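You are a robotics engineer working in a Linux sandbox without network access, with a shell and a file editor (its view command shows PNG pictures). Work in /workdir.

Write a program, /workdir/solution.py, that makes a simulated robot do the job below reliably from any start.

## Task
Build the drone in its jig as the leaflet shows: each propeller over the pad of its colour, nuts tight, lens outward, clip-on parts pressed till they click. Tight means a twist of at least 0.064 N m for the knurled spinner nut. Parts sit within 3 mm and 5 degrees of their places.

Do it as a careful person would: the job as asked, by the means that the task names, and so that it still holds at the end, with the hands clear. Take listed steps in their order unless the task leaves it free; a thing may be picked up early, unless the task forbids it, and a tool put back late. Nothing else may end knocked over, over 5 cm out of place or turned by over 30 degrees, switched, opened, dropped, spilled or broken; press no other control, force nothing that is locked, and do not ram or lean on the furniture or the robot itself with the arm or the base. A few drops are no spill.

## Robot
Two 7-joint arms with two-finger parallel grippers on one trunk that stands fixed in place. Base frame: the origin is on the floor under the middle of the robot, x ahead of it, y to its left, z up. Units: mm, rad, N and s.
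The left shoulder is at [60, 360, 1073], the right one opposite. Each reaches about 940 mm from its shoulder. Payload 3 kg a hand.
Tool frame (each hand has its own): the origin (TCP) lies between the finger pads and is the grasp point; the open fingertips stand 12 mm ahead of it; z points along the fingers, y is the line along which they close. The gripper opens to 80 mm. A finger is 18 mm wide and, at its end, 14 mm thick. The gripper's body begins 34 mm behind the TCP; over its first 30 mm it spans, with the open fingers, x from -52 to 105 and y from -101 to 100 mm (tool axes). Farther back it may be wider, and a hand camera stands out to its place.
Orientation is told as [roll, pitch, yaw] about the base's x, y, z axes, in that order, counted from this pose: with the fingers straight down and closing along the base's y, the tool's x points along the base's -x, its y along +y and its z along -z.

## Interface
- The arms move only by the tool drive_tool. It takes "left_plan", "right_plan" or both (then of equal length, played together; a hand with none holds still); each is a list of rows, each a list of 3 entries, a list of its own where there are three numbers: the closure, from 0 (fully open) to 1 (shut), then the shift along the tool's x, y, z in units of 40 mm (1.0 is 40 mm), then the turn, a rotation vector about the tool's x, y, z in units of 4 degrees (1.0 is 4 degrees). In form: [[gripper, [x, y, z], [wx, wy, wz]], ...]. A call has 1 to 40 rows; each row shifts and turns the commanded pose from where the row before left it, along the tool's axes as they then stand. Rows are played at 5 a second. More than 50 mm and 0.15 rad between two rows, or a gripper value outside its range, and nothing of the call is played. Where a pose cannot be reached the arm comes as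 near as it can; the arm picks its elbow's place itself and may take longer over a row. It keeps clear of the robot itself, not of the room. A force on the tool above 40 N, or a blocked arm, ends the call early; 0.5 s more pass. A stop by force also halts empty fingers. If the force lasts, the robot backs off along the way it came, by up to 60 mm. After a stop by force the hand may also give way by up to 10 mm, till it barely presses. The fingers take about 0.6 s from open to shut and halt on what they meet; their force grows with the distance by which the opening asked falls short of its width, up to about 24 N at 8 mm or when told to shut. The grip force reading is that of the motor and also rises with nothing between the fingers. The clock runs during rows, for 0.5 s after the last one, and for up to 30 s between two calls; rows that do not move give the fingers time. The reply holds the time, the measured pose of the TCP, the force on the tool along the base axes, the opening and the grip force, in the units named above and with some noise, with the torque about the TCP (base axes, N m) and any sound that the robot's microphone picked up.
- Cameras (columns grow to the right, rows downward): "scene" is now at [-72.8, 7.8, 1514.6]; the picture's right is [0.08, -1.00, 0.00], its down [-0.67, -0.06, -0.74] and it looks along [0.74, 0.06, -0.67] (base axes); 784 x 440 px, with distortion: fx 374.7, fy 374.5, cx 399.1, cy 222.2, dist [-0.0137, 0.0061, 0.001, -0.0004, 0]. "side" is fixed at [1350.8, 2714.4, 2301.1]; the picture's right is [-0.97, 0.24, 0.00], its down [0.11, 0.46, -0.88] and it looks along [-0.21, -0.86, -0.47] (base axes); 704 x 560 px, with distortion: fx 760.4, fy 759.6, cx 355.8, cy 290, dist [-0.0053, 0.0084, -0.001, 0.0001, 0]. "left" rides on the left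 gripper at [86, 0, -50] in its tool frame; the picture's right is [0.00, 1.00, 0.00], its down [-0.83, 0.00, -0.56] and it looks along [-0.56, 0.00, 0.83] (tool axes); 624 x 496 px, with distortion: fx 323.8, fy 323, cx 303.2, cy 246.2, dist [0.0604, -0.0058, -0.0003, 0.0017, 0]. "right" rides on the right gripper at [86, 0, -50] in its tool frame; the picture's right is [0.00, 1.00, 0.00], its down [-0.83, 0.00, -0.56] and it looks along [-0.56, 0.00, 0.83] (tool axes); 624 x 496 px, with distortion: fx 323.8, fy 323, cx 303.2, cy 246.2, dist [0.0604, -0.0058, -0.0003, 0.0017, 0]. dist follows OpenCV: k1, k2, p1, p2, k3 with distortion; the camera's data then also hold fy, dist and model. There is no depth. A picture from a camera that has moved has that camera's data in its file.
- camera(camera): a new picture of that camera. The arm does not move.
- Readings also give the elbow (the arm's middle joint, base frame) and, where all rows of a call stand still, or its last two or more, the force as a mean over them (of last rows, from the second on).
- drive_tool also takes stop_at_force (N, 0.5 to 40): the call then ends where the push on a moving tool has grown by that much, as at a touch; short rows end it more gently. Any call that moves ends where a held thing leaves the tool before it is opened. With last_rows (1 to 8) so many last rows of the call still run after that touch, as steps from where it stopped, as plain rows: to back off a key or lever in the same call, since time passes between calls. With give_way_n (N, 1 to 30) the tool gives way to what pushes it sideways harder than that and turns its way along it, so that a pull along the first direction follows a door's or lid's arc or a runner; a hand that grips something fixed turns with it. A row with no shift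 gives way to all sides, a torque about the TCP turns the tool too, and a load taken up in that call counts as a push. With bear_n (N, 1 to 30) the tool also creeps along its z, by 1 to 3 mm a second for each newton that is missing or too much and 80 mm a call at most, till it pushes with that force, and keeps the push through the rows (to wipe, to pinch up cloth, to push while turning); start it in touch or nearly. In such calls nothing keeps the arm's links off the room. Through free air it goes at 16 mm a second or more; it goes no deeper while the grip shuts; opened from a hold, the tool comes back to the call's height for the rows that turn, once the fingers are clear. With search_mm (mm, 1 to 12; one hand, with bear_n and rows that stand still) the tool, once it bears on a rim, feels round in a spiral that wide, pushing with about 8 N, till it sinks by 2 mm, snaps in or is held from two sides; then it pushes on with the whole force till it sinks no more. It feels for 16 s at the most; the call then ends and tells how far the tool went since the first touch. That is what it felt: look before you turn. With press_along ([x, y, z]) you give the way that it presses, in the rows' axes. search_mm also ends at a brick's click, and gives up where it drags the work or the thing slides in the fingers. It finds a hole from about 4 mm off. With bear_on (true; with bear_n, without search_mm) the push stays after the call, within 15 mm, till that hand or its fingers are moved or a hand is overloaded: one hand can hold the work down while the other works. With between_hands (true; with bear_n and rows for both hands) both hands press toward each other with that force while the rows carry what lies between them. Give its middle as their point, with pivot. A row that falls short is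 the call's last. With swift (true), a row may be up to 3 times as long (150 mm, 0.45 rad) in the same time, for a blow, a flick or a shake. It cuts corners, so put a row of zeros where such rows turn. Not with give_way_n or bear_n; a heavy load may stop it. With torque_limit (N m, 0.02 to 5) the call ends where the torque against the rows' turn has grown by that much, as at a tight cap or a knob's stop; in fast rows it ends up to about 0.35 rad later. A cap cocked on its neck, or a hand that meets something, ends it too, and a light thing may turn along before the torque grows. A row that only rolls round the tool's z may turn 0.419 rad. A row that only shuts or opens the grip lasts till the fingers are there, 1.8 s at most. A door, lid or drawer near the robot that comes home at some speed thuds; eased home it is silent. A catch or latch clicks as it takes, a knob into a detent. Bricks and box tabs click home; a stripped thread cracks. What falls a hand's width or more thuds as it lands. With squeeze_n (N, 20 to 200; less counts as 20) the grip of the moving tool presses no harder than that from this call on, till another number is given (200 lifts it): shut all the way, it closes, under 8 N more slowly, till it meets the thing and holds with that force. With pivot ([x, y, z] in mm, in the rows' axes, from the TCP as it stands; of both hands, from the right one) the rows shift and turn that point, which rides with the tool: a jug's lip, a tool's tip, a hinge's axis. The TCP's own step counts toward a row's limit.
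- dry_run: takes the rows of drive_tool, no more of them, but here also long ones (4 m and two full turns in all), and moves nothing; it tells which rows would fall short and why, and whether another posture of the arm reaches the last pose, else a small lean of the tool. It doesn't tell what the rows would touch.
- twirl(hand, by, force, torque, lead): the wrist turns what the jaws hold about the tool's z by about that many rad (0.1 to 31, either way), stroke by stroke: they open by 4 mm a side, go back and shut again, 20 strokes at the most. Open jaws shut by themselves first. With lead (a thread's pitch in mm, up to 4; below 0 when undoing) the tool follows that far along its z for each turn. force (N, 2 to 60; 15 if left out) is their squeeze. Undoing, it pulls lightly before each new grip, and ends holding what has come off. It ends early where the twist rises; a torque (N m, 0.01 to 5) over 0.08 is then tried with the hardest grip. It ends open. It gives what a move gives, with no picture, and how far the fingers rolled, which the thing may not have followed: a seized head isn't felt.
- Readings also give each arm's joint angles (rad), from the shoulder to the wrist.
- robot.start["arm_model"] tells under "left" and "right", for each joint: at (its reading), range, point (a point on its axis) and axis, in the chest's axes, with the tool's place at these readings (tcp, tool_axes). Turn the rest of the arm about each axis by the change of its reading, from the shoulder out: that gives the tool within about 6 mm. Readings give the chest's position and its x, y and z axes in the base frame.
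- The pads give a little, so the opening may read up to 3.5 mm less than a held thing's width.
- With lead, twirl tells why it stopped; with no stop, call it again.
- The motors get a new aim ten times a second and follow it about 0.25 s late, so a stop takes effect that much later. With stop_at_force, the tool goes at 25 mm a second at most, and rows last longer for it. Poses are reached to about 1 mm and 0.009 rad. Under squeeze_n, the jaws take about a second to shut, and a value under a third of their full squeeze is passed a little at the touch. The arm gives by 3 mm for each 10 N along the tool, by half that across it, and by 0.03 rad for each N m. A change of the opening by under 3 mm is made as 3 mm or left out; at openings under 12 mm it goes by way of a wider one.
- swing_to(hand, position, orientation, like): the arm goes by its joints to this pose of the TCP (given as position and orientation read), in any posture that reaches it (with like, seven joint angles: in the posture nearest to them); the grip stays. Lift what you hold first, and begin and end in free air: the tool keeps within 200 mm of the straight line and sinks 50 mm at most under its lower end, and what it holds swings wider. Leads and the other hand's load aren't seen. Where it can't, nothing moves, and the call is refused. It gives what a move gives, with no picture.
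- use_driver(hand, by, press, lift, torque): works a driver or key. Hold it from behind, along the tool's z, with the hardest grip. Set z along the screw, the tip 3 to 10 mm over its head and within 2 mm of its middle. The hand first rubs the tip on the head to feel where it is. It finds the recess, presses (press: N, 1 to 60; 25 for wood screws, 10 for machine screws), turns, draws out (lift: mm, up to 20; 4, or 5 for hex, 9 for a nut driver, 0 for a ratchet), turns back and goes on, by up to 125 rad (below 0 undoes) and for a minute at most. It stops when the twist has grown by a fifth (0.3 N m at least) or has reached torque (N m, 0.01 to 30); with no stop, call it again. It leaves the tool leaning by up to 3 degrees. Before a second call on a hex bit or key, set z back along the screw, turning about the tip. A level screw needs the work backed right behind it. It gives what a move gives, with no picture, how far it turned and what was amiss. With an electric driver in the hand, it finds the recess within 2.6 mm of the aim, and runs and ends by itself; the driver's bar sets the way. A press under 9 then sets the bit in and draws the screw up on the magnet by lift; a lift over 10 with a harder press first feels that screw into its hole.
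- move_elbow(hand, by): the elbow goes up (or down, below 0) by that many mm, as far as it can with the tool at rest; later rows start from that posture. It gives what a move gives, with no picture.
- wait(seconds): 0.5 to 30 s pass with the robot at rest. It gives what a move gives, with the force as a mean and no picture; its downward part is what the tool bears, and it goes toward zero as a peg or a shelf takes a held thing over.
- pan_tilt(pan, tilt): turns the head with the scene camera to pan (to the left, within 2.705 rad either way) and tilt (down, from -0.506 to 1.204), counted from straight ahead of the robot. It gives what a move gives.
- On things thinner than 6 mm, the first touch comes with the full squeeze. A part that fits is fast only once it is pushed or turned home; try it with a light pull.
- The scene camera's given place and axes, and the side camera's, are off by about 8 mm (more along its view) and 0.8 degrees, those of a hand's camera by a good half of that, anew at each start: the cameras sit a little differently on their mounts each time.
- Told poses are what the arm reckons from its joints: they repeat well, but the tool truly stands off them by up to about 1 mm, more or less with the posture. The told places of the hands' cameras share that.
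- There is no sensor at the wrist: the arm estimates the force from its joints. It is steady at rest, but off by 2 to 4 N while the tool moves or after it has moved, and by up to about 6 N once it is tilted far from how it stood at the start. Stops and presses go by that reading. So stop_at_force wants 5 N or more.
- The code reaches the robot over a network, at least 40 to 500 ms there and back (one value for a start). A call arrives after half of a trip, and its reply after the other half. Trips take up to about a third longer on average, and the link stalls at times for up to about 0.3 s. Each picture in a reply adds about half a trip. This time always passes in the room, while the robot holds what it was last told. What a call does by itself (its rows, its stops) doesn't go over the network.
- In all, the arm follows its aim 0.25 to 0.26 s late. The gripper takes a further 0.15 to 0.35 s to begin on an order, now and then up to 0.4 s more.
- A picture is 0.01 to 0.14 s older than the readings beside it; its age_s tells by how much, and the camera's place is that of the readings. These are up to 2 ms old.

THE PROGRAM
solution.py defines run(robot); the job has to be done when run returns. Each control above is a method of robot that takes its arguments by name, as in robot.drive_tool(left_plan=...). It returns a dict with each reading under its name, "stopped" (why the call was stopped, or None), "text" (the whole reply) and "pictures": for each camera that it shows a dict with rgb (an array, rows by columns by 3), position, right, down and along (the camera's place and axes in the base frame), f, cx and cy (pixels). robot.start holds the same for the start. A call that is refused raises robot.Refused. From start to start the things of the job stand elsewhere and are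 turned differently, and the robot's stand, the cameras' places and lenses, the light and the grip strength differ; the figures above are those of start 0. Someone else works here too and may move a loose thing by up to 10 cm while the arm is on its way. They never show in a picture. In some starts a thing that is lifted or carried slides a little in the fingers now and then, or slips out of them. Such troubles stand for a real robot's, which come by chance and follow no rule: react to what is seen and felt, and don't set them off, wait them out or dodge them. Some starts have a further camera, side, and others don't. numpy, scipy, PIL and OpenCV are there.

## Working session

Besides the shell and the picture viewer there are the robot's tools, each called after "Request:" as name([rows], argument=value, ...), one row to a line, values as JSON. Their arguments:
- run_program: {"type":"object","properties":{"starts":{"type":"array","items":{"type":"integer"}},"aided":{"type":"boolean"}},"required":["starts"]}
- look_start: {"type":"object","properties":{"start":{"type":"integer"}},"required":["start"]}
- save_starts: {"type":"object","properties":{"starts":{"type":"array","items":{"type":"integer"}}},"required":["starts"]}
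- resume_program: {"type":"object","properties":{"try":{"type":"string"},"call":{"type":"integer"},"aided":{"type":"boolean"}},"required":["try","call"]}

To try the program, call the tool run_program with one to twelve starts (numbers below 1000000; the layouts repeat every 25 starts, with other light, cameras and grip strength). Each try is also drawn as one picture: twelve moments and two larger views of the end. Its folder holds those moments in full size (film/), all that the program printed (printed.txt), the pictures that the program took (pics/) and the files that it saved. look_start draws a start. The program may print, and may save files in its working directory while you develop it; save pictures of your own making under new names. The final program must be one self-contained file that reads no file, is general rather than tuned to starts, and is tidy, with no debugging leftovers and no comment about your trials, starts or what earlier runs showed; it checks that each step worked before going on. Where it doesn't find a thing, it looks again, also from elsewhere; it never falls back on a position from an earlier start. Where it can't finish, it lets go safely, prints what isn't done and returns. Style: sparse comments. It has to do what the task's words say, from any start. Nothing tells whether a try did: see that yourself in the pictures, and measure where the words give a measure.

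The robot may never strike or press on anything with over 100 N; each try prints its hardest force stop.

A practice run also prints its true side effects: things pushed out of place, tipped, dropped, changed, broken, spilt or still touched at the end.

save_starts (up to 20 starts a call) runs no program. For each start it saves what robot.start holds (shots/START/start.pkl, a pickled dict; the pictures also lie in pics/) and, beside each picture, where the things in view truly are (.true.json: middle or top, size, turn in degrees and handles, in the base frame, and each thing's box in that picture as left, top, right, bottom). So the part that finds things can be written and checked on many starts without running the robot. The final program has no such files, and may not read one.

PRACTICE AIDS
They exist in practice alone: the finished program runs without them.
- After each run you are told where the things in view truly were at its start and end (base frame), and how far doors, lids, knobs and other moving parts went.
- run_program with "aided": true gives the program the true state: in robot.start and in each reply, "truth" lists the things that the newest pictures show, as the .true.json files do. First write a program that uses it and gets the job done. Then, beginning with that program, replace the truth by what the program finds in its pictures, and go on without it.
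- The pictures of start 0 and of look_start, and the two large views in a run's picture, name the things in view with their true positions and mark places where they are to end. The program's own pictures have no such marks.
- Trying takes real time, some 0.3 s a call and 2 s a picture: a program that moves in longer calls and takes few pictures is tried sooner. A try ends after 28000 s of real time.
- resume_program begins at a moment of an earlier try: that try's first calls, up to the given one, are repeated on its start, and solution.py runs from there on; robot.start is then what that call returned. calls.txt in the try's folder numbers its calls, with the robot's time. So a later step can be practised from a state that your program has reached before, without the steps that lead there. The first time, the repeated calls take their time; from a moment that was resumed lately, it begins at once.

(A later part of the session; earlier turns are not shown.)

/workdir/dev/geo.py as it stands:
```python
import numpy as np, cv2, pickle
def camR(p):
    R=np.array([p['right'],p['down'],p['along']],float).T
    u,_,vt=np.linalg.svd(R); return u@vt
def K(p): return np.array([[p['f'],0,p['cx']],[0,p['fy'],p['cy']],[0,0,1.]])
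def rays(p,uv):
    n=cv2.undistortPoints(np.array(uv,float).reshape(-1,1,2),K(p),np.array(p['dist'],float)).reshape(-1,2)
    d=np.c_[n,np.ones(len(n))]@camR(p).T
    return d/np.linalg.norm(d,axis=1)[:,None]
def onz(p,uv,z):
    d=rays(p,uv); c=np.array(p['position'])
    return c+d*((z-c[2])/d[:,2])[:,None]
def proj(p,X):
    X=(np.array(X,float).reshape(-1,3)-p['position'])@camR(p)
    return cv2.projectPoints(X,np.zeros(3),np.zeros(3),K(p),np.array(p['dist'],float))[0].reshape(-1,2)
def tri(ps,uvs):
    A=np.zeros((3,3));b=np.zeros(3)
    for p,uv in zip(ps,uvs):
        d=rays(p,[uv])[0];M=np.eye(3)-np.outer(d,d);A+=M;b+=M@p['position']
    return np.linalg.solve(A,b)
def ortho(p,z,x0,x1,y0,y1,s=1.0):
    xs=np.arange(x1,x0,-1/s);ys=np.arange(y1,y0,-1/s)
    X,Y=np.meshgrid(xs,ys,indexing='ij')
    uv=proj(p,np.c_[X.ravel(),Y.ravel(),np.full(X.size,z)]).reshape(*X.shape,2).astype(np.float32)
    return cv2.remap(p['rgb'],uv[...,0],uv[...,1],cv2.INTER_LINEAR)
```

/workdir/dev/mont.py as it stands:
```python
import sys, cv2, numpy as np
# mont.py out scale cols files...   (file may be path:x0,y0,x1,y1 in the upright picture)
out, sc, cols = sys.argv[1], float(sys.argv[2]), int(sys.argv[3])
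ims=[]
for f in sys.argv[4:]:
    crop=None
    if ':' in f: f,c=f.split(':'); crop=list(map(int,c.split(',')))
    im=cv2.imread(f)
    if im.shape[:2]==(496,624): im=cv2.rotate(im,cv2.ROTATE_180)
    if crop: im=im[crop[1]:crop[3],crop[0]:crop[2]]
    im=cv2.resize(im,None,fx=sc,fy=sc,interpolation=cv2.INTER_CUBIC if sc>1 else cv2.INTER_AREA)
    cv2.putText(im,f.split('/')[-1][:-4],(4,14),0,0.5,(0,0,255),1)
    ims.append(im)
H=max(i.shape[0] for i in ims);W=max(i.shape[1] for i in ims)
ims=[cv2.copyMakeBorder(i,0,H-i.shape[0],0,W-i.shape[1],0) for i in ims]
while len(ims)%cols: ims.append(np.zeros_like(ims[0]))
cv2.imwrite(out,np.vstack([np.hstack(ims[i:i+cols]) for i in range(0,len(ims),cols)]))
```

View /workdir/v/a.png

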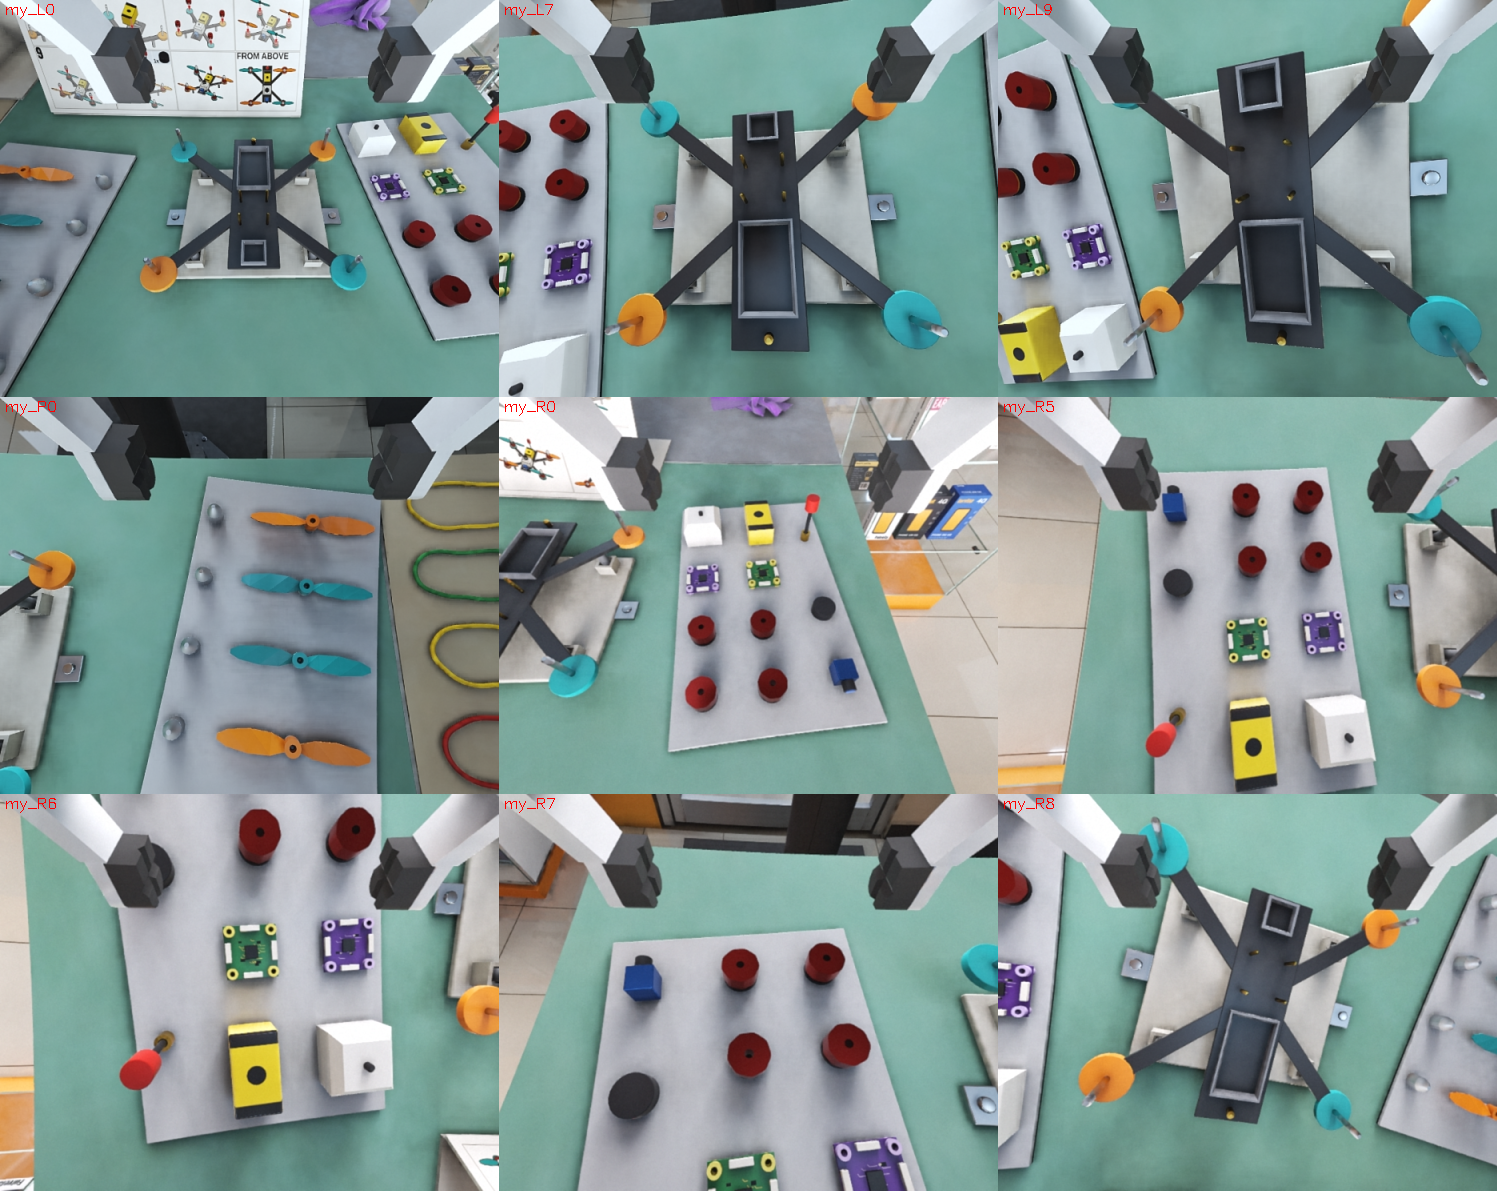

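View /workdir/v/b.png

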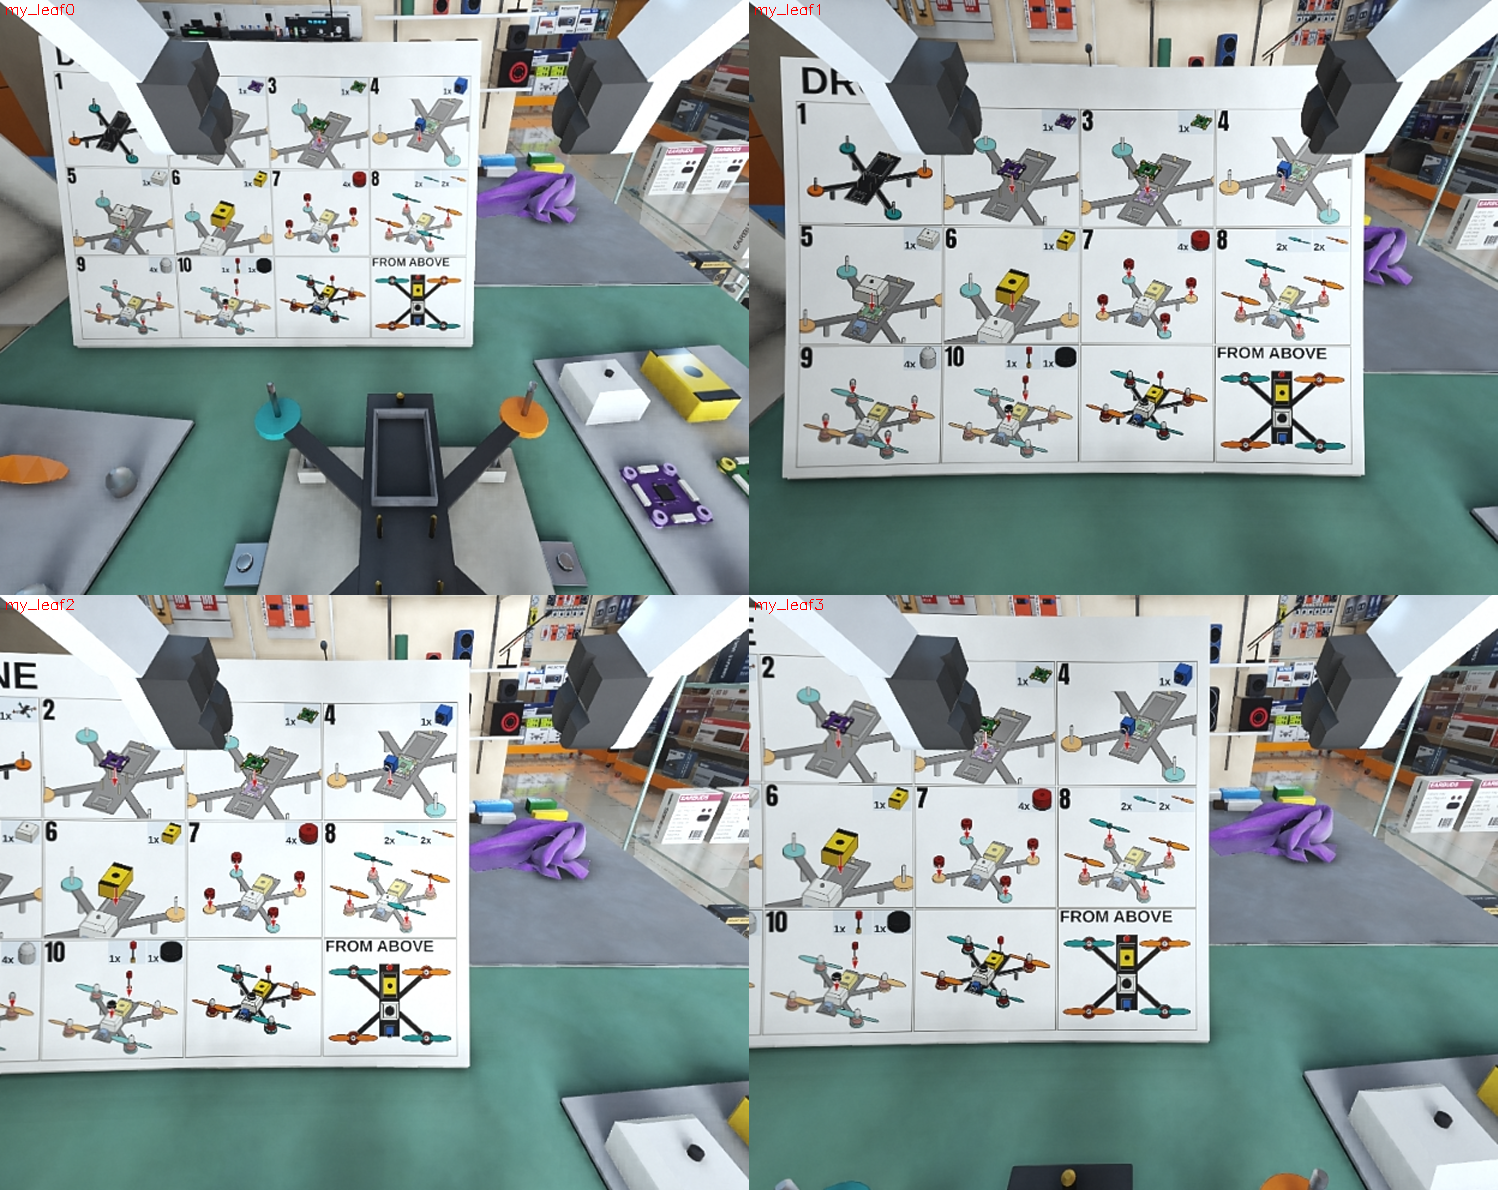

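```bash
cd /workdir; ls runs/011_start0 runs/013_start0; cat runs/013_start0/printed.txt | tail -32; cat dev/fit_parts.py | head -70; python3 dev/mont.py v/a.png 3 3 runs/011_start0/my_nut0.png:220,20,420,220 runs/011_start0/my_n1.png:220,20,420,220 runs/011_start0/my_n2.png:220,20,420,220 runs/011_start0/my_t0.png:220,20,420,220 runs/011_start0/my_n3.png:220,120,420,320 runs/013_start0/my_n1.png:220,20,420,220
```

```text
runs/011_start0:
calls.txt
film
film.png
my_n1.png
my_n2.png
my_n3.png
my_nut0.png
my_s.png
my_t0.png
my_t1.png
my_t2.png
my_t3.png
my_t4.png
my_t5.png
my_t6.png
my_t7.png
my_t8.png
my_t9.png
pics
printed.txt
shots.pkl
solution.py

runs/013_start0:
calls.txt
film
film.png
my_h.png
my_l0.png
my_l1.png
my_l2.png
my_n1.png
my_nut0.png
my_s.png
pics
printed.txt
shots.pkl
solution.py
   R [884.0, 46.9, 872.7] [-2.3, 0.8, 0.6]
  press p [770.5 150.  907. ] e [-96.4  86.8  57.1] [-0.4 -6.1 -2.4] F [0.0, -1.5, 1.4] T [0.01, 0.02, 0.1] w 0.0 17.8 q7 -2.505  
   R [884.1, 47.0, 872.6] [-2.2, 1.4, 0.5]
  press p [770.5 150.1 905. ] e [-96.4  86.9  55.1] [-0.4 -6.1 -2.4] F [-0.1, -0.9, 2.1] T [0.04, 0.01, 0.1] w 0.0 18.4 q7 -2.498  
   R [884.0, 46.9, 872.7] [-1.9, 1.3, 0.7]
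  press p [770.2 150.1 903. ] e [-96.7  86.9  53.1] [-0.4 -6.1 -2.4] F [-0.3, -1.0, 1.8] T [-0.02, 0.01, 0.11] w 0.0 17.7 q7 -2.491  
   R [884.0, 46.9, 872.7] [-1.9, 1.2, 0.4]
  press p [770.3 150.3 901.1] e [-96.6  87.1  51.2] [-0.4 -6.1 -2.4] F [0.2, -1.6, 2.0] T [0.07, 0.12, 0.12] w 0.0 17.7 q7 -2.484  
   R [884.0, 46.9, 872.7] [-1.8, 1.2, 0.6]
  press p [770.1 150.1 898.6] e [-96.8  86.9  48.7] [-0.4 -6.1 -2.4] F [-0.2, -1.7, 1.2] T [0.07, 0.05, 0.16] w 0.0 17.3 q7 -2.478  
   R [884.0, 46.9, 872.7] [-1.9, 1.2, 0.4]
  press p [770.  149.8 897.4] e [-96.9  86.6  47.5] [-0.4 -6.1 -2.4] F [-0.1, -1.2, 0.6] T [0.07, -0.03, 0.01] w 0.0 17.5 q7 -2.473  
   R [884.1, 47.0, 872.6] [-2.0, 0.7, -0.3]
  press p [769.9 149.9 895.5] e [-97.   86.7  45.6] [-0.4 -6.1 -2.4] F [0.2, -1.3, 1.3] T [0.04, -0.04, 0.13] w 0.0 17.9 q7 -2.468  
   R [884.0, 46.9, 872.7] [-2.1, 0.6, 0.0]
open p [770.  147.7 894.3]  F [0.0, -1.3, 1.2] T [0.03, -0.05, 0.13] w 34.1 0.1 q7 -2.468  
over p [612.8 294.2 853.1] e [ 0.   0.2 -0.1] [-0.1  0.1  0.3] F [-1.5, -1.7, 0.9] T [0.11, -0.15, 0.06] w 30.9 0.1 q7 -1.714  
at p [613.  293.8 763.9] e [ 0.2 -0.2  0.7] [-0.  -0.1 -0.3] F [-0.5, -0.1, 0.6] T [-0.1, -0.07, 0.06] w 30.9 0.1 q7 -1.689  
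shut p [613.1 293.9 763.2]  F [-0.5, -0.2, 0.6] T [-0.11, -0.06, 0.06] w 15.2 23.9 q7 -1.691  
up p [613.3 294.  862.4] e [ 0.2  0.1 -0.8] [ 0.1 -0.  -0. ] F [0.3, -0.2, -1.0] T [-0.09, 0.07, 0.0] w 15.2 24.2 q7 -1.716  
hover p [685.  157.  840.6] e [-0.3 -0.1 -0.1] [ 0.2 -0.1 -0.2] F [-0.9, -0.9, 0.9] T [-0.03, -0.05, 0.01] w 15.2 24.5 q7 0.424  
  inhand [-0.05  0.31  0.22 -0.13 -0.07 -0.01] 0.25
  frame [-0.24 -1.52  1.1 ] [-0.07 -0.02 -0.09] 0.78
aim p [685.3 155.9 836.6] e [-0.1 -0.2  0.2] [-0.   0.   0.2] F [-0.8, -0.1, 0.2] T [-0.22, 0.1, 0.1] w 15.2 24.3 q7 0.415  
down p [685.9 156.  832.8] e [ 0.5 -0.1  6.4] [-0.   0.  -0.3] F [-0.1, -0.6, 0.3] T [-0.18, -0.03, 0.01] w 15.2 24.0 q7 0.422 stopped in row 4 (left hand): the force on the tool changed by as much as was asked; the commanded pose now lies on the row's line, as far along as the tool got {'stopped in row 4 (left hand)': "the force on the tool changed by as much as was asked; the commanded pose now lies on the row's line, as far along as the tool got"}
stroke 19 19 p [685.9 156.  832.8]  F [-0.8, 0.0, 0.7] T [-0.07, -0.02, -0.02] w 15.2 24.1 q7 0.089 stopped in row 3 (left hand): the torque grew by the amount asked; the commanded pose is now the measured one {'stopped in row 3 (left hand)': 'the torque grew by the amount asked; the commanded pose is now the measured one'}
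twirl 0.075 86.1 p [685.9 155.5 833.2]  F [-2.1, -0.3, 0.6] T [-0.1, -0.32, 0.02] w 25.2 0.0 q7 -1.477  {'heard': 'thud', 'fingers rolled': 1.501, 'strokes': 2}
twirl 0.075 0.0 p [685.9 155.5 833.2]  F [-2.1, -0.2, 0.6] T [-0.09, -0.32, 0.04] w 0.0 18.0 q7 -1.477 the jaws are shut, and hold nothing {'fingers rolled': 0.0, 'strokes': 0}
twirl 0.1 0.0 p [685.9 155.6 833.2]  F [-2.2, -0.3, 0.5] T [-0.08, -0.34, 0.04] w 0.0 17.9 q7 -1.477 the jaws are shut, and hold nothing {'fingers rolled': 0.0, 'strokes': 0}
twirl 0.13 0.0 p [685.9 155.5 833.2]  F [-2.1, -0.1, 0.5] T [-0.1, -0.33, 0.04] w 0.0 17.8 q7 -1.477 the jaws are shut, and hold nothing {'fingers rolled': 0.0, 'strokes': 0}
twirl 0.17 0.0 p [685.9 155.5 833.2]  F [-2.2, -0.2, 0.5] T [-0.09, -0.34, 0.03] w 0.0 18.2 q7 -1.477 the jaws are shut, and hold nothing {'fingers rolled': 0.0, 'strokes': 0}
twirl 0.22 0.0 p [685.9 155.5 833.2]  F [-2.1, -0.5, 0.6] T [-0.06, -0.33, 0.03] w 0.0 17.9 q7 -1.477 the jaws are shut, and hold nothing {'fingers rolled': 0.0, 'strokes': 0}
import sys;sys.path.insert(0,'dev');src=open('dev/fit_fing.py').read(); exec(src[:src.index('P.update(fx=8.7')])
P.update(pickle.load(open('dev/P_frame5.pkl','rb')))
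CP=dict(P)
def motor(P): return [rod('black',P['r0'],0,P['h0']),rod('red',P['r'],P['h0'],P['h']),rod('hole',P['hr'],P['h'],P['h']+.05)]
def board(P):
    o=[box('pcb',P['w'],P['w'],P['z0'],P['z1']),box('black',P['cw'],P['cw'],P['z1'],P['cz'])]
    for a in range(0,360,90):
        o+=[rod('grom',P['gr'],0,P['h'],(15.25,15.25),pose=turn(z=a)),rod('hole',P['hr'],P['h'],P['h']+.05,(15.25,15.25),pose=turn(z=a)),box('white',P['kw'],P['kl'],P['z1'],P['kz'],(P['kx'],0),turn(z=a))]
    return o
def camera(P): return [box('blue',P['l'],P['w'],0,P['h']),rod('black',P['r'],P['l']/2,P['e'],pose=shift(z=P['z'])@turn(y=-90))]
def canopy(P):
    f=rectangle(-P['l']/2,P['l']/2,-P['w']/2,P['w']/2)
    return [prism('white',f,0,P['h0']),prism('white',f,P['h0'],P['h'],rectangle(P['x0'],P['x1'],-P['tw'],P['tw'])),rod('black',P['r'],P['h'],P['sh'],(P['sx'],0))]
def battery(P): return [box('yellow',P['l'],P['w'],0,P['h']),rod('black',P['r'],P['h'],P['h']+.05)]+[box('black',P['b'],P['w'],P['h'],P['h']+.05,(s*(P['l']-P['b'])/2,0)) for s in (1,-1)]
def antenna(P): return [rod('brass',P['r0'],0,P['h0']),rod('black',P['r1'],P['h0'],P['h1']),rod('red',P['r2'],P['h1'],P['h'])]
def puck(P): return [rod('black',P['r'],0,P['h'])]
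def nut(P): return [rod('steel',P['r'],0,P['h0']),rod('steel',P['r'],P['h0'],P['h1'],tip=P['r1']),rod('steel',P['r1'],P['h1'],P['h'],tip=P['r2'])]
def prop(P,sg):
    o=[rod('c',P['r'],0,P['h']),rod('hole',P['hr'],P['h'],P['h']+.05)]
    ys=[6,P['y1'],P['y2'],P['y3'],P['y4']]
    for a in (0,180):
        for i in range(4):
            ring=[]
            for j in (i,i+1):
                c,d=P[f'c{j}'],P[f'd{j}']*sg
                ring.append(apply(turn(z=a),np.array([(-c,ys[j],P['z']-d-.4),(c,ys[j],P['z']+d-.4),(c,ys[j],P['z']+d+.4),(-c,ys[j],P['z']-d+.4)])))
            o.append(('c',*ring))
    return o
PD=dict(r=6.5,h=9,hr=2.8,z=5,y1=18,y2=34,y3=52,y4=63.5,c0=3,c1=7,c2=8.5,c3=6.5,c4=2.5,d0=1.5,d1=3,d2=2.8,d3=1.7,d4=.5)
import geo
def pic(n):
    v=V[n];T=v.tool@cam(CP,v);return dict(position=T[:3,3],right=T[:3,0],down=T[:3,1],along=T[:3,2],f=323.8,fy=323.,cx=303.2,cy=246.2,dist=v.dist)
def uv(x,y): return (623-x%624,495-y%496)
ANT=geo.tri([pic('R5'),pic('R6')],[uv(1448,929),uv(170,1341)]);print(ANT,geo.tri([pic('R5'),pic('R6'),pic('L8')],[uv(1688,923),uv(463,1335),uv(94,943)]))
RV=[f'R{i}' for i in range(8)]+['part0','part1','part2'];LV=['P0','P1','P2','P3','prop0','prop1']
def on(x,y): return (780+x*np.cos(.12)-y*np.sin(.12),-190+x*np.sin(.12)+y*np.cos(.12))
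J={'motor':(motor,dict(r0=13.5,h0=4,r=13.8,h=18.8,hr=3),[(671.9,-138.2),(679.5,-202.6),(736.4,-130.6),(744,-195)],7,748,RV),
'board':(board,dict(w=39,z0=3,z1=4.6,cw=10,cz=6,gr=4,h=8,hr=2,kw=4.5,kl=14,kz=7.5,kx=16),[(811,-123),(820,-197)],7,748,RV),
'camera':(camera,dict(l=19,w=19,h=21,r=6,e=19.5,z=13),[(694,-272.4)],7,748,RV),
'canopy':(canopy,dict(l=47,w=47,h0=24.3,h=32,x0=-9,x1=19.5,tw=18,r=2.5,sh=38.5,sx=2),[(895.2,-114.8)],7,748,RV+['L9','L8']),
'battery':(battery,dict(l=62,w=34,h=26,r=6,b=8),[(904,-188)],7,748,RV+['g0']),
'antenna':(antenna,dict(r0=5.5,h0=12,r1=2.5,h1=46,r2=8,h=60),[ANT],7,748,RV+['g0','g2']),
'puck':(puck,dict(r=13,h=12),[(759,-266)],7,748,RV+['g0','g2']),
'nut':(nut,dict(r=8,h0=12,h1=17,r1=5.5,h=21,r2=1.8),[(613,294),(682,285),(751,275),(821,266)],-8,748,LV),
'propO':(lambda P:prop(P,1),PD,[(626,395),(834,367)],-8,756,LV),
'propT':(lambda P:prop(P,-1),PD,[(696,386),(765,376)],-8,756,LV)}
ims=[]
for name in sys.argv[1:]:
    fn,D,at,yaw,z,views=J[name];Q=dict(D);Q['Z']=z
    for i,a in enumerate(at):Q.update({f'X{i}':a[0],f'Y{i}':a[1],f'A{i}':yaw})
    def sg(Q):
        out=[]
        for n in views:
            v=V[n];c=cam(CP,v);T=inv(v.tool@nudge([Q.get(f'{n}_{j}',0) for j in range(3)]+[0,0,0])@c)
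            for i in range(len(at)): out.append((v,0,fn,T@shift(Q[f'X{i}'],Q[f'Y{i}'],Q['Z'])@turn(z=Q[f'A{i}']),lambda v=v,c=c:[(fshape(v.opening),inv(c))]))
        return out
    S={k:4 for k in Q if k[0] in 'XYA'}
    solve(Q,S,sg,(4,3),False)
    PV={f'{n}_{j}':.3 for n in views for j in range(3)};Q.update({k:0. for k in PV})
    solve(Q,{**S,**{k:2 for k in D},'Z':.5},sg,(4,3,3),False)
    solve(Q,{**S,**{k:2 for k in D},'Z':.5,**PV},sg,(3,2,2),False)
    print(name,{k:round(float(x),1) for k,x in Q.items() if k not in PV})
    sh=Shape(fn(Q));L=sg(Q)
    for n in (('R4','R6' if at[0][0]>750 else 'R7') if views[0]=='R0' else ('P1','P3')):
        s=L[views.index(n)*len(at)];v=V[n];r={'propO':120,'propT':120,'battery':80,'canopy':60,'antenna':60}.get(name,40)
        ims.append(cv2.resize(draw(v,[(sh,s[3],s[4]())],4,(v.project(apply(s[3],np.array([0,0,25 if name=='antenna' else 10.]))),r)),(320,320),interpolation=cv2.INTER_AREA))
cv2.imwrite('v/a.png',tile(ims,5))
```

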